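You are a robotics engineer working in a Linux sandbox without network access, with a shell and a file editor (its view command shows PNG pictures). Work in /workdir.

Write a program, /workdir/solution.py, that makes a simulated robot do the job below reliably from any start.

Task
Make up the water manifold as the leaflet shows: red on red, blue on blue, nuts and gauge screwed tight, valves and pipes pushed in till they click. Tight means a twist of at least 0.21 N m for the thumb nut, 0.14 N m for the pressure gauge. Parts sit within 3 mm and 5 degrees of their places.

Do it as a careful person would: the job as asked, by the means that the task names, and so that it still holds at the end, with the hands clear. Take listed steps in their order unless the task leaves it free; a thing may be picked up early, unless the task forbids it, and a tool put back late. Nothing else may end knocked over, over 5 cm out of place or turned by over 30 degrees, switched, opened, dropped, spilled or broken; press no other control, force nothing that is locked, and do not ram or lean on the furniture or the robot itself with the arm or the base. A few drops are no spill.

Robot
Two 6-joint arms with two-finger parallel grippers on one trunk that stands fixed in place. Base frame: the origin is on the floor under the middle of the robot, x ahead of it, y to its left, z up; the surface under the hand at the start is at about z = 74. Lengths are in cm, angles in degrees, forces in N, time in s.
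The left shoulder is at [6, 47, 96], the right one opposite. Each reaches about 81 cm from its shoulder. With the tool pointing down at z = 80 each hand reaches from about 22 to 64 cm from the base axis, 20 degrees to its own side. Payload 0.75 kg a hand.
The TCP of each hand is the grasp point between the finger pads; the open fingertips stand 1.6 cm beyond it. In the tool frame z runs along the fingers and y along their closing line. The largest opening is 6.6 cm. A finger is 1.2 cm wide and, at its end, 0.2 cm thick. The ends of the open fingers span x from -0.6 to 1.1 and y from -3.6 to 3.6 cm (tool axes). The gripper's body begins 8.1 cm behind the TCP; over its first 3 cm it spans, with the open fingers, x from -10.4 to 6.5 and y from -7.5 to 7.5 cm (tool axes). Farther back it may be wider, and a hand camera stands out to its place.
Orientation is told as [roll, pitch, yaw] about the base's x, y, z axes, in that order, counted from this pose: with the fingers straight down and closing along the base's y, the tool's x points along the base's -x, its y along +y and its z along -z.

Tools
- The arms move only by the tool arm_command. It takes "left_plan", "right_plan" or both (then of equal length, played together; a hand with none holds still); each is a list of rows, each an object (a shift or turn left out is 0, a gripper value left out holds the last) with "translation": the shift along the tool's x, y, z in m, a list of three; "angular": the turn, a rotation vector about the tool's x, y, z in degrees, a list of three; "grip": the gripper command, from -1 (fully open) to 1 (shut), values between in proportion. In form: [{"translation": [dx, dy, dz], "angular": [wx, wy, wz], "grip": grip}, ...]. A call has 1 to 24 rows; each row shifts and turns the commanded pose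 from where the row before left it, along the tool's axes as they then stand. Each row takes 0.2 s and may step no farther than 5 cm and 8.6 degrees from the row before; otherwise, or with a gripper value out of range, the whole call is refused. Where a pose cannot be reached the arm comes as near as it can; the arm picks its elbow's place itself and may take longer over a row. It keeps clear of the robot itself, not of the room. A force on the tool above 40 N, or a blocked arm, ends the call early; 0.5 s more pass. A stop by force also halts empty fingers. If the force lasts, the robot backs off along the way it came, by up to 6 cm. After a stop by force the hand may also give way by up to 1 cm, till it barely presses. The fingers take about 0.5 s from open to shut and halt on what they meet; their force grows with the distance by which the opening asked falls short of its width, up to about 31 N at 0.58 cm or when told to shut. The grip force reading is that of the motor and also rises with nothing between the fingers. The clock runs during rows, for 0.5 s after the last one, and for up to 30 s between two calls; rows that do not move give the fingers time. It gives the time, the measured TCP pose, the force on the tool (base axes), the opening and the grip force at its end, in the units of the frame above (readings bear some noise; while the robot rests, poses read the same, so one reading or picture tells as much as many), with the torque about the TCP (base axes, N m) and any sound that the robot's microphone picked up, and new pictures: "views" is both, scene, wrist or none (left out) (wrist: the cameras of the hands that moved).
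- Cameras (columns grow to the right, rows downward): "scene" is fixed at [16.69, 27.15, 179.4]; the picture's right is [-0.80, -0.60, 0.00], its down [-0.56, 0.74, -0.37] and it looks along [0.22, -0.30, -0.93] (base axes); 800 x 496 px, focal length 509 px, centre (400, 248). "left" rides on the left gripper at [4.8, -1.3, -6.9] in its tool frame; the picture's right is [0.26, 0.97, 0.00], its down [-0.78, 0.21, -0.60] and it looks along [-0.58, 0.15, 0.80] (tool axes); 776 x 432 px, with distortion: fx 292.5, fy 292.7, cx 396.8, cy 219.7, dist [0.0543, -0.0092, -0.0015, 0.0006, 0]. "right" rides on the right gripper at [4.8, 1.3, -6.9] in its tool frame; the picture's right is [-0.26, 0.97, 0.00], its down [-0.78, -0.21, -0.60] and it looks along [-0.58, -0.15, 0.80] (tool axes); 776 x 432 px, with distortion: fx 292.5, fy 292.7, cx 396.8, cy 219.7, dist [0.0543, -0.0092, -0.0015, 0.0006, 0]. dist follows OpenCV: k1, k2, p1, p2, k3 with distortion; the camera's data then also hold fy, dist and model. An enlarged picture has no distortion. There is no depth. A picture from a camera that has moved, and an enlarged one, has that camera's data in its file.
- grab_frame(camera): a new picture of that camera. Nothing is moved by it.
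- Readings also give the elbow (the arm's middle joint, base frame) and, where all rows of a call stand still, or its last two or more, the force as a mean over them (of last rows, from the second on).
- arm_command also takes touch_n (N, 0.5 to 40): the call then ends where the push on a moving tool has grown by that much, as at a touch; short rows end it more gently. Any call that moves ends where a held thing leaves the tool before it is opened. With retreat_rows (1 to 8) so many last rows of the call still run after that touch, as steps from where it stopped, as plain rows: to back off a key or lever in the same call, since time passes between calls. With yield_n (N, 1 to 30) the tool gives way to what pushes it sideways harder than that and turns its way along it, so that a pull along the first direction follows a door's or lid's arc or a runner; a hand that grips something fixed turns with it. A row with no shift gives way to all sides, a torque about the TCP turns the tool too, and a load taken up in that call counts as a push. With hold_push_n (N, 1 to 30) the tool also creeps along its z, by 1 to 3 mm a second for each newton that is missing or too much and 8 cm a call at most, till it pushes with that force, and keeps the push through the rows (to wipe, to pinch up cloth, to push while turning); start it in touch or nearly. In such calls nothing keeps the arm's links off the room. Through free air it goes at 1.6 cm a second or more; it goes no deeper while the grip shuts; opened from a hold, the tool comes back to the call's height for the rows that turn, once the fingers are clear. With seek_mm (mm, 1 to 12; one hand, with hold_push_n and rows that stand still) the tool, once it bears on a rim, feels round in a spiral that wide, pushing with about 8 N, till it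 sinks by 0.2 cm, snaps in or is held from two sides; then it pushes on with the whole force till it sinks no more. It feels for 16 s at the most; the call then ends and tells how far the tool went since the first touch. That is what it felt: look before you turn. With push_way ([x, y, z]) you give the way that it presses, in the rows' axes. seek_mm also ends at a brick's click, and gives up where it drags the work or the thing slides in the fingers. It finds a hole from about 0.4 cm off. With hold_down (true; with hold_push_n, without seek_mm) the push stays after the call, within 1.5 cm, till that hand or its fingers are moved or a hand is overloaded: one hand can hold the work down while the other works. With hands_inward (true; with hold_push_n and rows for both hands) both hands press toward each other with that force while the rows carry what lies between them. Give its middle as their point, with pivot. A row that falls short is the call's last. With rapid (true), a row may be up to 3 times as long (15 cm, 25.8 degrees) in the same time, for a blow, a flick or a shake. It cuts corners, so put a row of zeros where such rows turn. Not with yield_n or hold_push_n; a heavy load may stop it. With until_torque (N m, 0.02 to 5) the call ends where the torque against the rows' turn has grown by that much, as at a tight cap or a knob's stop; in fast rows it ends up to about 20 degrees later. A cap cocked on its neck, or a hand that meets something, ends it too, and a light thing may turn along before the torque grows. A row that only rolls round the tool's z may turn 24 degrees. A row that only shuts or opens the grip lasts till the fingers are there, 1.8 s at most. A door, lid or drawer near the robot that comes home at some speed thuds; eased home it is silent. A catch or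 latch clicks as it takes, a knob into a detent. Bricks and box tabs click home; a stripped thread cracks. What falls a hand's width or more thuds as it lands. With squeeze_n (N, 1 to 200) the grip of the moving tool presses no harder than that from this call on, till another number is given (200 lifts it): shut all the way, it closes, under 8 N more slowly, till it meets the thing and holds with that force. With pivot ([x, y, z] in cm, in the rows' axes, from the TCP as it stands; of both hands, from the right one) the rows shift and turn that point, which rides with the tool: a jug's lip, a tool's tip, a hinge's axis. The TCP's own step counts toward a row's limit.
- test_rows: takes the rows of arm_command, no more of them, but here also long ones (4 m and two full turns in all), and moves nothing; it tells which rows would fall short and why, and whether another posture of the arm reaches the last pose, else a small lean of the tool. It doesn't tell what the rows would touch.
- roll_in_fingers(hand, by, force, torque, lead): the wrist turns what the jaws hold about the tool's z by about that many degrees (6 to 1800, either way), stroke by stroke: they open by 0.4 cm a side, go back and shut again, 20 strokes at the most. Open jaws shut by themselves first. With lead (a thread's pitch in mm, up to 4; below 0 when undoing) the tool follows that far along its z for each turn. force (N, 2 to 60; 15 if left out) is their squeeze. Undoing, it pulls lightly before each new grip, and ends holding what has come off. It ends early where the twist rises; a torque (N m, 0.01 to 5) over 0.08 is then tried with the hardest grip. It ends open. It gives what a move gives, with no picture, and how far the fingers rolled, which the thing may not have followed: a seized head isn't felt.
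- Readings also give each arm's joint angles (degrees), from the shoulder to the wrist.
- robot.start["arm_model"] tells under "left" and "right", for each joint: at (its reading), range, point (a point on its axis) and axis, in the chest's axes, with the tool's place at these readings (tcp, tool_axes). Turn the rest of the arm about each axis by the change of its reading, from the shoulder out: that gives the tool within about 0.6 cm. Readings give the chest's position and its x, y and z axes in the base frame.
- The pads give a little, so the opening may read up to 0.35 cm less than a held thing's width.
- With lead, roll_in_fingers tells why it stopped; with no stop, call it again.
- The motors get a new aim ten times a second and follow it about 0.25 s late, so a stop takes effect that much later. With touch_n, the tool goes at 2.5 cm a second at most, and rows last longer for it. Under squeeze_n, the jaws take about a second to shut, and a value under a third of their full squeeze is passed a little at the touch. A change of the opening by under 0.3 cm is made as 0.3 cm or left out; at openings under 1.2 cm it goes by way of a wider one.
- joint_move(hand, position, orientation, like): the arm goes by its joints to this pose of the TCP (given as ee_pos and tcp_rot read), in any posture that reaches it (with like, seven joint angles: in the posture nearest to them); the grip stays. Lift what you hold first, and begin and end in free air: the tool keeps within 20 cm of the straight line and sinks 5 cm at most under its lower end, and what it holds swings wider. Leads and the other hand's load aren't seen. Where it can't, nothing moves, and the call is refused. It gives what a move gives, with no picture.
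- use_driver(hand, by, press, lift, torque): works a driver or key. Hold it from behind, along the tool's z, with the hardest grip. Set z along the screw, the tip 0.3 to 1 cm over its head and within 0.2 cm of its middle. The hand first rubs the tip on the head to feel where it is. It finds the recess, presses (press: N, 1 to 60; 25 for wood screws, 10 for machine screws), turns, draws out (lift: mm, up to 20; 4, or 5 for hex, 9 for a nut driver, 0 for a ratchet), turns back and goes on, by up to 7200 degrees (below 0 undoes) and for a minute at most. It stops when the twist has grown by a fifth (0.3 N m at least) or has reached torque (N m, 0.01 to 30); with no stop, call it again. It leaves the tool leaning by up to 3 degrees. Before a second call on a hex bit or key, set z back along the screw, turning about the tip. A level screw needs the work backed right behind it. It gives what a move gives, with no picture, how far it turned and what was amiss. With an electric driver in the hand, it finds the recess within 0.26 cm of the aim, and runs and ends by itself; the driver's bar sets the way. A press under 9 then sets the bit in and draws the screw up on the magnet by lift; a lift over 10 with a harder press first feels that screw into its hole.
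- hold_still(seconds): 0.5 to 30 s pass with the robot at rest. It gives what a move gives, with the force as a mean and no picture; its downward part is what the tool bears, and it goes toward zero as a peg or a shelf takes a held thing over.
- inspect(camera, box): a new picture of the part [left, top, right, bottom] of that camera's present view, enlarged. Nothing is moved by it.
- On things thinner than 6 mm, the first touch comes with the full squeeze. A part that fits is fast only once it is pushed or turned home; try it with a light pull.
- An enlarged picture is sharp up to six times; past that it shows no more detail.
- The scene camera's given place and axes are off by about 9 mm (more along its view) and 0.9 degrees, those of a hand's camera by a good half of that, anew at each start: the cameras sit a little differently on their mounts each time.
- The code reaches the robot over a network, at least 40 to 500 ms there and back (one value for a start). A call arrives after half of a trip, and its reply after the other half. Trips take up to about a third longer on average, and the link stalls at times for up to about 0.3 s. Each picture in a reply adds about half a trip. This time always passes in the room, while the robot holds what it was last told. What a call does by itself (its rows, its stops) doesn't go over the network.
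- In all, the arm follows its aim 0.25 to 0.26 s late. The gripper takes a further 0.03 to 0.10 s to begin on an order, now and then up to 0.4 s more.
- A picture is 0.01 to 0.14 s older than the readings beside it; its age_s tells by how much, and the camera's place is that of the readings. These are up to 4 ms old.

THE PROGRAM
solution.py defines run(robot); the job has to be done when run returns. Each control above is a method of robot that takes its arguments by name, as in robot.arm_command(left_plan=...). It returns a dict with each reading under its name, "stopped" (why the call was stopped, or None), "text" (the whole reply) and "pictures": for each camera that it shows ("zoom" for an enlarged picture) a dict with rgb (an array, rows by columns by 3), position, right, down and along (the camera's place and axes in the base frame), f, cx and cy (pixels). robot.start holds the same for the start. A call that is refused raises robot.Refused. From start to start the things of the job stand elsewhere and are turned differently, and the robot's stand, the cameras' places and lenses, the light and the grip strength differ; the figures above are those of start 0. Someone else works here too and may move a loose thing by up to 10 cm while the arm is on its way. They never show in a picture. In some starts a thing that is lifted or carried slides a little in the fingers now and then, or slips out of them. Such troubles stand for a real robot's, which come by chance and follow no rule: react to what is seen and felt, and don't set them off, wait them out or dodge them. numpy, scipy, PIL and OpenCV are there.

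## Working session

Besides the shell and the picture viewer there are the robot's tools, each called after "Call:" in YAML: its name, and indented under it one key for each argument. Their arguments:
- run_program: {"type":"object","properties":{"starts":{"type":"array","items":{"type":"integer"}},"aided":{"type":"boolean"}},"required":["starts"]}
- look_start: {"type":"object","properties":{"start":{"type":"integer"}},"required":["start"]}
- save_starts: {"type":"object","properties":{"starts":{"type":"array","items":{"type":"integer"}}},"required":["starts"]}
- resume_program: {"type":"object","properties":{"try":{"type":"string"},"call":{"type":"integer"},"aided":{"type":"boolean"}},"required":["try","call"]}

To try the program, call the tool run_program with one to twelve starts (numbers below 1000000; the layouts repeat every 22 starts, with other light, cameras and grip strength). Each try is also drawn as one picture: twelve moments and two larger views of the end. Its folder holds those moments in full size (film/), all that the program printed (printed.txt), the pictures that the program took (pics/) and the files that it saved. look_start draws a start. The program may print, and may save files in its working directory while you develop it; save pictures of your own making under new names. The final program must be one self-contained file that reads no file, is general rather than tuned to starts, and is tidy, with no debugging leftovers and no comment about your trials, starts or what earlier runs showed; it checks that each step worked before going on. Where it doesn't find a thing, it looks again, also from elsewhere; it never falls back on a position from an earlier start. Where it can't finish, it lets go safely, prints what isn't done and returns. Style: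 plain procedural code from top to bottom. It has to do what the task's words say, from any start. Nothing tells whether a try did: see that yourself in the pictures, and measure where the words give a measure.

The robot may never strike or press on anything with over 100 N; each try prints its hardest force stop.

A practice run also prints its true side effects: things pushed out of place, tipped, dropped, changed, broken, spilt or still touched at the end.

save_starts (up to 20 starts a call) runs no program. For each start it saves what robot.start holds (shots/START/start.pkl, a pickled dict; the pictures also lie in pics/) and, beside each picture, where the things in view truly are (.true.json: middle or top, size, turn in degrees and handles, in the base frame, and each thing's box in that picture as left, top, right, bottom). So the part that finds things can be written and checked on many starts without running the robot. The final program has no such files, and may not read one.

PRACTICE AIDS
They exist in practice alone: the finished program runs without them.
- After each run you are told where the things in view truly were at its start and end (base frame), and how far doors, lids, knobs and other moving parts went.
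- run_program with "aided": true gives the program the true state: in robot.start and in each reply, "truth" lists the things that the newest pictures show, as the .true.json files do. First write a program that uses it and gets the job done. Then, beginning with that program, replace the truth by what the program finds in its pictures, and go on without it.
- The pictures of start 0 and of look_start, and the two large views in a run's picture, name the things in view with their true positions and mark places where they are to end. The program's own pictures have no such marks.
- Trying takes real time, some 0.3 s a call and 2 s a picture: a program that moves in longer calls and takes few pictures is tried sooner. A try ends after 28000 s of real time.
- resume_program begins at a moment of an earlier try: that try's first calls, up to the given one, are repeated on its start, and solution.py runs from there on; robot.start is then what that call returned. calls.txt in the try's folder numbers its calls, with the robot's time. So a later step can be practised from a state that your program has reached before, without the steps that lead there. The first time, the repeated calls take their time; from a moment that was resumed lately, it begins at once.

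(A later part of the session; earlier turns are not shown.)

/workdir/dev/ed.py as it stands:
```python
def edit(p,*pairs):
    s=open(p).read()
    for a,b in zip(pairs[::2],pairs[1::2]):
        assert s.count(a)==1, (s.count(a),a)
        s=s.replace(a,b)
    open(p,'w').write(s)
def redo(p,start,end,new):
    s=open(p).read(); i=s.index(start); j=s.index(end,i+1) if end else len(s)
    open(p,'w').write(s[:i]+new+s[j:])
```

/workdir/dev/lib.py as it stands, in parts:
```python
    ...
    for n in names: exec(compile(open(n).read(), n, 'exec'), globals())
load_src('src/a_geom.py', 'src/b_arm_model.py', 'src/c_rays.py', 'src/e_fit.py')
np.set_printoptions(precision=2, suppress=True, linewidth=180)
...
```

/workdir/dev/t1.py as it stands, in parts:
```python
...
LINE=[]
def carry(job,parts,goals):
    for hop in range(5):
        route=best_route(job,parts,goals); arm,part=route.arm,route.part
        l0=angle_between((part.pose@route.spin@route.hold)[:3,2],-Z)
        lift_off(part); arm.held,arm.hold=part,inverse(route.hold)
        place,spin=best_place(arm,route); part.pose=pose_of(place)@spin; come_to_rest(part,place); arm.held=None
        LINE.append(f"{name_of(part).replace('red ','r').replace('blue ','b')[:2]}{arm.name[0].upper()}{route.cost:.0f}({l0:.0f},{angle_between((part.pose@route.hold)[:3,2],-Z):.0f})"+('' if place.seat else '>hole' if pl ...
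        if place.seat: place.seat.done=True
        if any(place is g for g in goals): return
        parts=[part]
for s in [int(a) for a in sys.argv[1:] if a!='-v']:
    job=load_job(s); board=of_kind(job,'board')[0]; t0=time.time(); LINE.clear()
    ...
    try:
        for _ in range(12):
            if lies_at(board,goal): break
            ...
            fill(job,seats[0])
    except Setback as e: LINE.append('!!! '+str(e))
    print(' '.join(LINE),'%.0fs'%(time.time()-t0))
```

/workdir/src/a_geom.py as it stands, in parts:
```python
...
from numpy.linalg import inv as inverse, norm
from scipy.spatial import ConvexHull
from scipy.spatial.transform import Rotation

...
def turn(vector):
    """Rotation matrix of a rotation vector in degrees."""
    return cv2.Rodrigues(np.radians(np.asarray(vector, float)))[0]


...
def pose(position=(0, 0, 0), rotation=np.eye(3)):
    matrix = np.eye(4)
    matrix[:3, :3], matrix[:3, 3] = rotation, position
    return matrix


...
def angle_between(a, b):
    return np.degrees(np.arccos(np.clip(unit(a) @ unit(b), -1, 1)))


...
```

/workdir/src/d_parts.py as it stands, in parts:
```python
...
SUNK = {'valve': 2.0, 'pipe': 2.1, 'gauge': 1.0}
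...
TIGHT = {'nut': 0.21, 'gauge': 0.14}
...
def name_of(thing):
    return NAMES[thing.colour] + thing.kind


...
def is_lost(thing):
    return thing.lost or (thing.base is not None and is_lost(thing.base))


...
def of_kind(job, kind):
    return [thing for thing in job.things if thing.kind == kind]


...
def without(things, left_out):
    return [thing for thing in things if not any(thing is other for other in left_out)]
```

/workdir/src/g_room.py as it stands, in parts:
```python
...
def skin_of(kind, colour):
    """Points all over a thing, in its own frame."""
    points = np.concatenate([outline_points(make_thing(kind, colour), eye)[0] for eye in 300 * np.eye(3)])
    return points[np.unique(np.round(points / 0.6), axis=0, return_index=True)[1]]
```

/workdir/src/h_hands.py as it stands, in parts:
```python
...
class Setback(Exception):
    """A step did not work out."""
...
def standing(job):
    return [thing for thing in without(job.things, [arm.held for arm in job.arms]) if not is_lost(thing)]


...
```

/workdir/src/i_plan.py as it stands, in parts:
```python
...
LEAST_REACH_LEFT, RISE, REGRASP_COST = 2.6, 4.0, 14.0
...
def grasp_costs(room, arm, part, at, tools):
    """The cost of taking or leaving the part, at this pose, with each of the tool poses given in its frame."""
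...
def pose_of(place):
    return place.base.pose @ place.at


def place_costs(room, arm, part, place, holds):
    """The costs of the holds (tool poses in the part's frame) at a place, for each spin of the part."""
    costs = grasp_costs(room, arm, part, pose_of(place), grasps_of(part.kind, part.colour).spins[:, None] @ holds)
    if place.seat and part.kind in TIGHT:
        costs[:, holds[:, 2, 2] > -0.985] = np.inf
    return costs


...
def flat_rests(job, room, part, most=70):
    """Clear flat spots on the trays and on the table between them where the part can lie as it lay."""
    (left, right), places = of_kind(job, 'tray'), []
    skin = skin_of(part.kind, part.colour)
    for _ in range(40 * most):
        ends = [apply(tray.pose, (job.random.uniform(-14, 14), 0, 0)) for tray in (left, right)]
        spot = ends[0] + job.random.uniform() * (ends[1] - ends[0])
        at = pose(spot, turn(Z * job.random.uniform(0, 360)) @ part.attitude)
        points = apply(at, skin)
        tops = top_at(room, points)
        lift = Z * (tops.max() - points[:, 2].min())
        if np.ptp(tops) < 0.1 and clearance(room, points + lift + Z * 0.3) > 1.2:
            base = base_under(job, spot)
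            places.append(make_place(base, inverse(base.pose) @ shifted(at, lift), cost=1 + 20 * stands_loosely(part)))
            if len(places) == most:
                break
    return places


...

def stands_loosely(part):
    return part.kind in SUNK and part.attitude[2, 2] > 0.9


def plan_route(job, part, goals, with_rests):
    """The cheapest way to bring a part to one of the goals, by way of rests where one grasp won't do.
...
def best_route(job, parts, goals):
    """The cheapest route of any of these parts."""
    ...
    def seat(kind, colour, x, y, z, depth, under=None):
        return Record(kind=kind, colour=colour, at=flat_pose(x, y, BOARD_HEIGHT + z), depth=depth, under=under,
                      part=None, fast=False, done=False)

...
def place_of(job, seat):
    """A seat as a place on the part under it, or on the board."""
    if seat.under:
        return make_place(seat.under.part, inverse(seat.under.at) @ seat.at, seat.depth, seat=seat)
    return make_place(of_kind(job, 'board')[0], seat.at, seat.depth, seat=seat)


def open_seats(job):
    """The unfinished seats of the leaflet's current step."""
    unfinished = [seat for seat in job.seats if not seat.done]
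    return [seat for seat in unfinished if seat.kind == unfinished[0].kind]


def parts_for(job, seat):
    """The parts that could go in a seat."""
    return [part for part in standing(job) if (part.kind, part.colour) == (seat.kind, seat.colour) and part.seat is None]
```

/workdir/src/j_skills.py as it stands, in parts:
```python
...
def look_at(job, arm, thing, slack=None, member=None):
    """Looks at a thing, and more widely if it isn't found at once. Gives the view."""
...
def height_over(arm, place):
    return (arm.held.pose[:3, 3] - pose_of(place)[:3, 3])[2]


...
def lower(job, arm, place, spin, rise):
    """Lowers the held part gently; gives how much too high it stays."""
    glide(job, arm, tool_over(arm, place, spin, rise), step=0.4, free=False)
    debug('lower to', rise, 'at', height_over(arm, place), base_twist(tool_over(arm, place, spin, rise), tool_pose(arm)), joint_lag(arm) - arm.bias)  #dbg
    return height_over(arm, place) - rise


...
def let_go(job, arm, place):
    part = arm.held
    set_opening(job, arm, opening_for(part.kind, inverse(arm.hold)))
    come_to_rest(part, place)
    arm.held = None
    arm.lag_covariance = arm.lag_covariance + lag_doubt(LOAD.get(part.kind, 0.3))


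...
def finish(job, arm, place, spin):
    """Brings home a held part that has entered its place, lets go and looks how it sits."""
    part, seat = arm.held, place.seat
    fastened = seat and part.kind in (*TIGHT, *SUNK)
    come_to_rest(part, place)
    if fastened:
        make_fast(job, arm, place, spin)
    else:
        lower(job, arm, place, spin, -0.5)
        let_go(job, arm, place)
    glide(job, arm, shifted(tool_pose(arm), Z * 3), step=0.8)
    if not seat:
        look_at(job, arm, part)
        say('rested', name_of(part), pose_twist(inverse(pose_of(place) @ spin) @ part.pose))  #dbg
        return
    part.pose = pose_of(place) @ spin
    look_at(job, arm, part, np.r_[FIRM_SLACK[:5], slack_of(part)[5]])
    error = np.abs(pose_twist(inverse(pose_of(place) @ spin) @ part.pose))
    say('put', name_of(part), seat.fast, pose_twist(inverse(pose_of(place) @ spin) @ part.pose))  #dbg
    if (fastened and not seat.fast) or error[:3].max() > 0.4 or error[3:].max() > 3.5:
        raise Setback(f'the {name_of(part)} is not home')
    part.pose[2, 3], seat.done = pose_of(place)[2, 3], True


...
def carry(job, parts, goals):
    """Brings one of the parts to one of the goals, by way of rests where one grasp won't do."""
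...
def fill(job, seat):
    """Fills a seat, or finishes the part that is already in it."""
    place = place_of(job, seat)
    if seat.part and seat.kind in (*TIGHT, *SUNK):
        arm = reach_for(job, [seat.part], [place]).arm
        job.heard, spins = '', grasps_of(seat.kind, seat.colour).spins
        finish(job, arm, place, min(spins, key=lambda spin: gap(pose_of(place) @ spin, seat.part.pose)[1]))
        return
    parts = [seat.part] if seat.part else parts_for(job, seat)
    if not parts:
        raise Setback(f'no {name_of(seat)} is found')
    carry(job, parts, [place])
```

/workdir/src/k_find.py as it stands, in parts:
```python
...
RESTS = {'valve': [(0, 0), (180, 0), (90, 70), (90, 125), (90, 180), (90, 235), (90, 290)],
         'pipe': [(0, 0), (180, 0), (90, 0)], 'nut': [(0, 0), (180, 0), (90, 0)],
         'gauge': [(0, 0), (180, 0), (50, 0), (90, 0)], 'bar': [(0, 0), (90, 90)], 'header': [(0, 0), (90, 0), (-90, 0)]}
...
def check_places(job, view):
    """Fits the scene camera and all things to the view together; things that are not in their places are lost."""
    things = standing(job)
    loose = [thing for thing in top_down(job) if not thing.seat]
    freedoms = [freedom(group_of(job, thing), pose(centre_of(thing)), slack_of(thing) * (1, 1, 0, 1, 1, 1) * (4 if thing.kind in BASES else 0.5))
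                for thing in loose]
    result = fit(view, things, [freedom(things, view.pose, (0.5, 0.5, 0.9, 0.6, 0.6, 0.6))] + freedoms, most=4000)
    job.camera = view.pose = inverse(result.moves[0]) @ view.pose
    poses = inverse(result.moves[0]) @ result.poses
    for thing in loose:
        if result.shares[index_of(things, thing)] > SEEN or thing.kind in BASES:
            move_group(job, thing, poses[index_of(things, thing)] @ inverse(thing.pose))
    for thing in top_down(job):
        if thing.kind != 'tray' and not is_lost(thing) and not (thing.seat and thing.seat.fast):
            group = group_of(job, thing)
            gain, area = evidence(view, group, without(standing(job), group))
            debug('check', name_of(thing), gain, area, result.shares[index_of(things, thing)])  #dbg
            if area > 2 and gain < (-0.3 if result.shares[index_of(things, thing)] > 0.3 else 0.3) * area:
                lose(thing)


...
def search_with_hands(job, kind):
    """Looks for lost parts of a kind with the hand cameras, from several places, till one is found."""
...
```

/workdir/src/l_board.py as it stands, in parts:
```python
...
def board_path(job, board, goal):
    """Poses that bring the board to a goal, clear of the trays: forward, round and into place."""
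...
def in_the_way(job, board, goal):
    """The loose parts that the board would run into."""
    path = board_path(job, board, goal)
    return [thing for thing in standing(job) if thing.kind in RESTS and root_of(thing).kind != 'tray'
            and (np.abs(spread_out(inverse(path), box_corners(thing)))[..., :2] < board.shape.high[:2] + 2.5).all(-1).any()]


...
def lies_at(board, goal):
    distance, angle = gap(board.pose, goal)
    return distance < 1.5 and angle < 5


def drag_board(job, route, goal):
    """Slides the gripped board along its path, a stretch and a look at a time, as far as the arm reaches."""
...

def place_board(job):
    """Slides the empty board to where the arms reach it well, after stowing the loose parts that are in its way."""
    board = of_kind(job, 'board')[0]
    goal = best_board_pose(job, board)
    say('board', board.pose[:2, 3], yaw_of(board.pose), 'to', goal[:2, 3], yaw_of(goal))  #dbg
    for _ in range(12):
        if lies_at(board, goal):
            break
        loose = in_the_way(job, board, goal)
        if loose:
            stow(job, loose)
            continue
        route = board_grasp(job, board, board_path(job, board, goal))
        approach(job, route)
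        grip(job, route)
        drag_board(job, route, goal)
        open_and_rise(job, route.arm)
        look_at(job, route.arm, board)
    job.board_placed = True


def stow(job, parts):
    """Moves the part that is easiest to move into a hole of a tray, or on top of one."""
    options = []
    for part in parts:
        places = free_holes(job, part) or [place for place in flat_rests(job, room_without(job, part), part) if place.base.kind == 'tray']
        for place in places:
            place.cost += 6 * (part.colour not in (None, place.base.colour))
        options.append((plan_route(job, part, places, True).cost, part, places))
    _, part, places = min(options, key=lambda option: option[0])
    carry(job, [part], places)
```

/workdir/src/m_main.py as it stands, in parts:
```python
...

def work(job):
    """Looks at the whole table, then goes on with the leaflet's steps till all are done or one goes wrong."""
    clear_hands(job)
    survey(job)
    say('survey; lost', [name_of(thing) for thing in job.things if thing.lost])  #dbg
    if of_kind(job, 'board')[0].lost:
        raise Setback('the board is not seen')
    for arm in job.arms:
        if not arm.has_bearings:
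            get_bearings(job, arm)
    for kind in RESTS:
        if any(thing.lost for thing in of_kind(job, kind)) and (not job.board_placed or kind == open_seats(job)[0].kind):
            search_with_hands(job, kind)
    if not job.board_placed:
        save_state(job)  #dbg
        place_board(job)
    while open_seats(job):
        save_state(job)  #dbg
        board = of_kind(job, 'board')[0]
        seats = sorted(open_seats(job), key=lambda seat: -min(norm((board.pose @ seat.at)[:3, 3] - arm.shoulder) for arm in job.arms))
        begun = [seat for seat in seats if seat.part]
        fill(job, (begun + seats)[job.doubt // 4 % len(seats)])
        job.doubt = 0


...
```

```bash
cd /workdir && python3 - <<'E'
import sys; sys.path.insert(0,'dev')
from ed import *
edit('src/a_geom.py',"from scipy.spatial import ConvexHull\n","from scipy.optimize import linear_sum_assignment\nfrom scipy.spatial import ConvexHull\n")
p='src/i_plan.py'
edit(p,"""        costs[:, holds[:, 2, 2] > -0.985] = np.inf
""","""        costs[:, ~can_screw(holds)] += np.inf if place.seat.part else REGRASP_COST
""","def place_costs(",'''def can_screw(holds):
    return holds[..., 2, 2] < -0.99


def place_costs(''',
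"""        at = pose(spot, turn(Z * job.random.uniform(0, 360)) @ part.attitude)
""","""        at = pose(spot, turn(Z * job.random.uniform(0, 360)) @ attitude)
""","""    skin = skin_of(part.kind, part.colour)
    for _ in range(40 * most):
""","""    skin, attitude = skin_of(part.kind, part.colour), part.attitude
    if part.kind == 'valve' and is_lying(part):
        attitude = turn(Y * np.copysign(90, -attitude[2, 0]))
    for _ in range(40 * most):
""","""def stands_loosely(part):
    return part.kind in SUNK and part.attitude[2, 2] > 0.9
""","""def is_lying(part):
    return part.attitude[2, 2] < 0.7
""","cost=1 + 20 * stands_loosely(part)","cost=1 + 20 * (part.kind in SUNK and not is_lying(part))")
open(p,'a').write('''def part_for(job, seat):
    """The part that suits a seat best when the like seats get theirs too."""
    seats, parts = [other for other in open_seats(job) if other.colour == seat.colour and not other.part], parts_for(job, seat)
    costs = [[min(plan_route(job, part, [place_of(job, other)], False).cost, 2 * REGRASP_COST)
              + (norm((part.pose - pose_of(place_of(job, other)))[:3, 3]) / 20) ** 2 for part in parts] for other in seats]
    return [parts[column] for row, column in zip(*linear_sum_assignment(costs)) if seats[row] is seat]


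''')
p='src/j_skills.py'
edit(p,"""    parts = [seat.part] if seat.part else parts_for(job, seat)
    if not parts:
        raise Setback(f'no {name_of(seat)} is found')
    carry(job, parts, [place])
""","""    if not (seat.part or parts_for(job, seat)):
        raise Setback(f'no {name_of(seat)} is found')
    carry(job, [seat.part] if seat.part else (job.doubt < 4 and part_for(job, seat)) or parts_for(job, seat), [place])
""","""    fastened = seat and part.kind in (*TIGHT, *SUNK)
""","""    only_started = seat and part.kind in TIGHT and not can_screw(inverse(arm.hold))
    fastened = seat and part.kind in (*TIGHT, *SUNK) and not only_started
""","""    if not seat:
        look_at(job, arm, part)
""","""    if not seat or only_started:
        look_at(job, arm, part)
""","""        lower(job, arm, place, spin, -0.5)
        let_go(job, arm, place)
    glide""","""        lower(job, arm, place, spin, height_over(arm, place) - 0.4 if only_started else -0.5)
        let_go(job, arm, place)
    glide""")
edit('src/k_find.py',"""        if thing.kind != 'tray' and not is_lost(thing) and not (thing.seat and thing.seat.fast):
""","""        clamped = thing.seat and (thing.seat.fast or (thing.seat.done and any(seat.fast for seat in job.seats)))
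        if thing.kind != 'tray' and not is_lost(thing) and not clamped:
""")
p='src/l_board.py'
edit(p,"""        if lies_at(board, goal):
            break
        loose = in_the_way(job, board, goal)
        if loose:
            stow(job, loose)
            continue
""","""        lying = [part for part in standing(job) if part.kind in SUNK and is_lying(part)]
        blocking = [] if lies_at(board, goal) else in_the_way(job, board, goal)
        if stow(job, without(lying, blocking) + blocking):
            continue
        if blocking:
            raise Setback(f'the {name_of(blocking[0])} is in the way of the board')
        if lies_at(board, goal):
            break
""","for _ in range(12):","for _ in range(16):")
edit(p,'''    """Moves the part that is easiest to move into a hole of a tray, or on top of one."""
''','''    """Moves the part that is easiest to move into a hole of a tray, or on top of one; tells whether one could be moved."""
''',"""    _, part, places = min(options, key=lambda option: option[0])
    carry(job, [part], places)
""","""    cost, part, places = min(options, key=lambda option: option[0], default=(np.inf, None, None))
    if np.isfinite(cost):
        carry(job, [part], places)
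    return np.isfinite(cost)
""")
p='src/m_main.py'
edit(p,"""    for kind in RESTS:
        if any(thing.lost for thing in of_kind(job, kind)) and (not job.board_placed or kind == open_seats(job)[0].kind):
            search_with_hands(job, kind)
""","""    for kind in {seat.kind for seat in open_seats(job)} if job.board_placed else RESTS:
        if any(thing.lost for thing in of_kind(job, kind)):
            search_with_hands(job, kind)
""","""        board = of_kind(job, 'board')[0]
        seats = sorted(open_seats(job), key=lambda seat: -min(norm((board.pose @ seat.at)[:3, 3] - arm.shoulder) for arm in job.arms))
        begun = [seat for seat in seats if seat.part]
        fill(job, (begun + seats)[job.doubt // 4 % len(seats)])
        job.doubt = 0
""","""        seat = next_seat(job)
        fill(job, seat)
        job.doubt *= not seat.done
""","def work(job):",'''def next_seat(job):
    """The seat to work on: one that is begun, else the one farthest from the arms, or another if that goes badly."""
    def nearness(seat):
        return not seat.part, -min(norm(pose_of(place_of(job, seat))[:3, 3] - arm.shoulder) for arm in job.arms)

    seats = sorted(open_seats(job), key=nearness)
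    return seats[job.doubt // 6 % len(seats)]


def work(job):''')
p='dev/t1.py'
redo(p,"        for _ in range(12):","    except Setback","""        place_board(job)
        while open_seats(job): fill(job,next_seat(job))
""")
edit(p,"for s in [int(a)","""def drag_board(job,r,goal):
    board=r.part
    for at in board_path(job,board,goal):
        if not np.isfinite(grasp_costs(r.room,r.arm,board,at,r.hold[None])[0]): break
        board.pose=at
    LINE.append(f'BOARD{r.arm.name[0].upper()}({angle_between(r.hold[:3,2],-Z):.0f})')
approach=grip=open_and_rise=look_at=save_state=say=lambda *a:True
def reach_for(job,parts,goals):
    r=best_route(job,parts,goals); LINE.append(f'regrip{r.arm.name[0].upper()}{r.cost:.0f}'); r.arm.held=r.part; return r
def finish(job,arm,place,spin): place.seat.done=True; arm.held=None
for s in [int(a)""","if place.seat: place.seat.done=True","if place.seat: place.seat.done=not(part.kind in TIGHT and not can_screw(route.hold))")
E
(python3 dev/t1.py 23 24 25 26 27) > /tmp/o1 2>&1 & (python3 dev/t1.py 28 29 30 31 32) > /tmp/o2 2>&1; wait; cat /tmp/o1 /tmp/o2
```

```text
== 23 [42.63  9.98] -1 -> [38.22  6.56] 90 gap [ 7.6  20.03] front 28.7
bvR27(18,75)>hole rvL30(19,75)>hole bvL52(6,15)>flat bvR5(50,40)>hole rvL49(4,15)>flat rvL6(41,50)>hole !!! the blue valve is in the way of the board 65s
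== 24 [50.91  1.46] -95 -> [37.85 -0.06] -90 gap [ 1.89 20.95] front 28.4
rvL14(42,50)>hole BOARDL(0) bhR1(14,14) rhL0(10,10) baL3(10,10) baR2(10,10) nuL1(0,0) nuR3(0,0) gaR17(40,40) regripL1 bvR4(30,30) bvR1(20,20) bvR1(10,10) rvL1(0,0) rvL2(10,10) rvL4(20,20) bpR2(30,30) bpR1(20,20) bpR1(10,10) rpL1(10,10) rpL2(20,20) rpL5(30,30) 27s
== 25 [47.72 15.23] -91 -> [36.58 13.38] -90 gap [14.97 20.59] front 27.1
!!! the blue valve is in the way of the board 3s
== 26 [44.28 18.83] 13 -> [37.53 16.29] 90 gap [17.35 20.07] front 28.0
bvL5(33,40)>hole BOARDL(0) rhL0(0,0) bhR24(0,0)>flat bhR9(31,31) baR4(30,30) baL2(20,20) nuR16(30,30) regripL1 nuL0(0,0) gaR19(40,40) regripL0 rvL1(0,0) rvL1(0,0) rvL1(10,10) bvL1(20,20) bvL7(30,30) bvL3(29,30) rpL1(0,0) rpL1(0,0) rpL1(10,10) bpR4(40,40) bpL17(50,50) bpL3(40,40) 28s
== 27 [49.41 -4.73] -85 -> [37.71 -3.36] -90 gap [-5.79 21.43] front 28.2
rvL56(41,40)>flat rvL32(51,40)>hole BOARDR(0) bhR1(10,10) rhL0(10,10) baL3(10,10) baR2(10,10) nuL15(10,10) regripL1 nuR1(0,0) gaR16(30,30) regripL6 bvR2(20,20) bvR1(10,10) rvL1(10,10) bvR1(1,0) rvL2(20,20) rvL10(50,50) bpR2(30,30) bpR1(10,10) rpL1(10,10) bpR1(0,0) rpL3(20,20) rpL9(60,60) 27s
== 28 [49.23  8.4 ] -163 -> [49.23  8.4 ] -163 gap [11.19 21.74] front 33.0
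rvL28(2,0)>flat rvL5(50,40)>hole rvL47(12,0)>flat rvL6(30,60)>hole bhR12(31,31) rhL0(0,0) baL6(30,30) baR7(41,41) nuL17(40,40) !!! no way to carry the nut was found 17s
== 29 [46.37 -0.33] -91 -> [36.14 -0.39] -90 gap [ 2.66 22.06] front 26.6
bvR33(8,10)>flat bvR8(51,40)>hole BOARDL(0) bhR1(14,14) rhL0(0,0) baL2(10,10) baR2(10,10) nuL2(0,0) nuR1(0,0) gaR17(40,40) regripL0 bvR3(20,20) bvR1(20,20) bvR1(1,0) rvL1(1,0) rvL1(10,10) rvL3(20,20) bpR2(30,30) bpR1(20,20) bpR1(10,10) rpL1(0,0) rpL2(20,20) rpL5(30,30) 26s
== 30 [42.76  5.87] 89 -> [37.1   3.27] 90 gap [ 5.46 21.18] front 27.6
BOARDL(0) rhL0(10,10) bhR0(10,10) baR2(10,10) baL2(10,10) nuR5(0,0) nuL2(0,0) gaR15(20,20) regripR0 rvL1(20,20) rvL1(10,10) bvR1(10,10) rvL1(1,0) bvR1(20,20) bvR4(30,30) rpL2(20,20) rpL1(10,10) bpR1(10,10) rpL1(0,0) bpR2(20,20) bpR9(60,60) 22s
== 31 [48.27  4.27] -90 -> [37.09  4.58] -90 gap [ 6.62 21.04] front 27.6
rvL7(31,60)>hole bvR10(41,50)>hole BOARDL(0) bhR2(22,22) rhL0(0,0) baR2(10,10) baL2(10,10) nuR3(0,0) nuL5(0,0) gaR23(40,40) regripL0 bvR3(20,20) bvR1(10,10) bvR6(30,30) rvL1(0,0) rvL2(20,20) rvL1(0,0) bpR2(30,30) bpR1(20,20) bpR7(50,50) rpL1(10,10) rpL2(20,20) rpL1(0,0) 33s
== 32 [47.76 -4.23] -90 -> [37.3  -1.83] -90 gap [-3.52 20.69] front 27.8
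bvR53(12,0)>flat bvL11(30,60)>hole rvL71(2,15)>flat rvR18(51,40)>hole BOARDR(0) bhR1(14,14) rhL0(10,10) baL2(10,10) baR2(10,10) nuL2(0,0) nuR1(0,0) gaR17(40,40) regripL2 bvL1(20,20) bvR1(10,10) rvL1(0,0) bvR1(0,0) rvL2(20,20) rvR1(0,0) bpR2(30,30) bpR1(20,20) rpL1(10,10) bpR1(10,10) rpL2(20,20) rpL7(50,50) 37s
```

```bash
cd /workdir && ls && wc -l src/*.py dev/*.py && cat dev/build.sh
```

```text
dev
pics
runs
shots
solution.py
src
start0
tab.py
view
    82 src/a_geom.py
    52 src/b_arm_model.py
   121 src/c_rays.py
   178 src/d_parts.py
   217 src/e_fit.py
    88 src/g_room.py
   352 src/h_hands.py
   262 src/i_plan.py
   342 src/j_skills.py
   286 src/k_find.py
   129 src/l_board.py
   103 src/m_main.py
    71 dev/aid.py
    66 dev/ba.py
    26 dev/c1.py
    23 dev/c2.py
    36 dev/e10.py
    21 dev/e11.py
    23 dev/e12.py
    13 dev/e13.py
    13 dev/e14.py
    44 dev/e8.py
    21 dev/e9.py
     9 dev/ed.py
    19 dev/lib.py
    25 dev/lib2.py
    34 dev/m1.py
    15 dev/m2.py
    30 dev/m3.py
    22 dev/m4.py
    11 dev/m5.py
    12 dev/m6.py
    36 dev/m7.py
    12 dev/m8.py
    11 dev/mont.py
    48 dev/pshapes.py
    36 dev/t1.py
    21 dev/t2.py
    25 dev/t3.py
    27 dev/w0.py
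    48 dev/x0.py
     7 dev/z1.py
    21 dev/z2.py
     6 dev/z3.py
  3044 total
#!/bin/bash
# usage: build.sh [extra dev files...]
cd /workdir; cat src/*.py "$@" > solution.py; python3 -c "import ast;ast.parse(open('/workdir/solution.py').read())" && wc -l solution.py
```

```bash
cd /workdir && cat src/a_geom.py src/b_arm_model.py
```

```text
"""Assembles the water manifold of the leaflet with two arms.

Every part has a small solid model. The models are fitted to the edges in the pictures: in the scene camera to
find the parts, in the hand cameras to find where the hand and the part in it truly are. Lengths are in cm.
"""
from functools import cache
from itertools import product
from types import SimpleNamespace as Record

import cv2
import numpy as np
from numpy.linalg import inv as inverse, norm
from scipy.optimize import linear_sum_assignment
from scipy.spatial import ConvexHull
from scipy.spatial.transform import Rotation

# ---------------------------------------------------------------- poses

X, Y, Z = np.eye(3)


def unit(v):
    return np.asarray(v, float) / norm(v, axis=-1, keepdims=True)


def turn(vector):
    """Rotation matrix of a rotation vector in degrees."""
    return cv2.Rodrigues(np.radians(np.asarray(vector, float)))[0]


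def turn_vector(rotation):
    return Rotation.from_matrix(rotation).as_rotvec(degrees=True)


def pose(position=(0, 0, 0), rotation=np.eye(3)):
    matrix = np.eye(4)
    matrix[:3, :3], matrix[:3, 3] = rotation, position
    return matrix


def flat_pose(x, y, z, yaw=0.0):
    return pose((x, y, z), turn(Z * yaw))


def apply(matrix, points):
    return np.asarray(points) @ matrix[:3, :3].T + matrix[:3, 3]


def shifted(matrix, shift):
    return pose(matrix[:3, 3] + shift, matrix[:3, :3])


def twist_pose(twist):
    return pose(twist[:3], turn(twist[3:]))


def pose_twist(matrix):
    return np.r_[matrix[:3, 3], turn_vector(matrix[:3, :3])]


def about(frame, twist):
    """The move that shifts and turns things by a twist that is given in the frame's axes."""
    return frame @ twist_pose(twist) @ inverse(frame)


def yaw_of(matrix):
    return np.degrees(np.arctan2(matrix[1, 0], matrix[0, 0]))


def wrap(angle, period=360.0):
    return (angle + period / 2) % period - period / 2


def angle_between(a, b):
    return np.degrees(np.arccos(np.clip(unit(a) @ unit(b), -1, 1)))


def gap(a, b):
    """Distance and angle between two poses."""
    return norm(a[:3, 3] - b[:3, 3]), norm(turn_vector(a[:3, :3].T @ b[:3, :3]))


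# ---------------------------------------------------------------- the arm's geometry

TOOL_DOWN = np.diag([-1.0, 1.0, -1.0])
JOINT_LOW, JOINT_HIGH = np.array([-175, -104, 2, -175, -105, -175]), np.array([175, 70, 178, 175, 126, 175])
UPPER_ARM, UPPER_BEND, FOREARM, HAND_LENGTH = 30.6, 11.3, 30.0, 20.0


def tool_rotation(azimuth, lean=0.0):
    """The tool pointing down, its camera behind it as seen along the azimuth, and its tip leaning that way."""
    return turn(Z * azimuth) @ turn(Y * -lean) @ TOOL_DOWN


def forward(shoulder, joints):
    """The tool's pose at these joint angles, and a point and the direction of each joint's axis."""
    frame, points, axes = pose(shoulder), [], []
    bends = joints + np.array([0, UPPER_BEND, -UPPER_BEND, 0, 0, 0])
    for axis, angle, length in zip((Z, Y, Y, Z, Y, Z), bends, (0, UPPER_ARM, FOREARM, 0, HAND_LENGTH, 0)):
        points.append(frame[:3, 3])
        axes.append(frame[:3, :3] @ axis)
        frame = frame @ pose(rotation=turn(axis * angle)) @ pose(Z * length)
    return frame, np.array(points), np.array(axes)


def jacobian(shoulder, joints):
    """The tool's shift and turn, in the base's axes, for one degree of each joint."""
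    tool, points, axes = forward(shoulder, joints)
    return np.r_[np.radians(np.cross(axes, tool[:3, 3] - points)).T, axes.T]


def backward(shoulder, tools):
    """Joint angles (elbow up, wrist not flipped) for one tool pose or many, and the reach that is left."""
    wrist = tools[..., :3, 3] - HAND_LENGTH * tools[..., :3, 2] - shoulder
    away = norm(wrist, axis=-1)
    waist = np.arctan2(wrist[..., 1], wrist[..., 0])
    elbow = np.arccos(np.clip((away ** 2 - UPPER_ARM ** 2 - FOREARM ** 2) / (2 * UPPER_ARM * FOREARM), -1, 1))
    upper = np.arccos(wrist[..., 2] / away) - np.arctan2(FOREARM * np.sin(elbow), UPPER_ARM + FOREARM * np.cos(elbow))
    forearm = Rotation.from_euler('ZY', np.stack([waist, upper + elbow], -1).reshape(-1, 2)).inv().as_matrix()
    rest = forearm.reshape(*waist.shape, 3, 3) @ tools[..., :3, :3]
    angles = np.stack([waist, upper, elbow, np.arctan2(rest[..., 1, 2], rest[..., 0, 2]),
                       np.arccos(np.clip(rest[..., 2, 2], -1, 1)), np.arctan2(rest[..., 2, 1], -rest[..., 2, 0])], -1)
    return np.degrees(angles) - np.array([0, UPPER_BEND, -UPPER_BEND, 0, 0, 0]), UPPER_ARM + FOREARM - away


def base_twist(start, end):
    """The shift and turn from one pose to another, in the base's axes."""
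    return np.r_[end[:3, 3] - start[:3, 3], turn_vector(end[:3, :3] @ start[:3, :3].T)]


def twisted(matrix, twist):
    return pose(matrix[:3, 3] + twist[:3], turn(twist[3:]) @ matrix[:3, :3])
```

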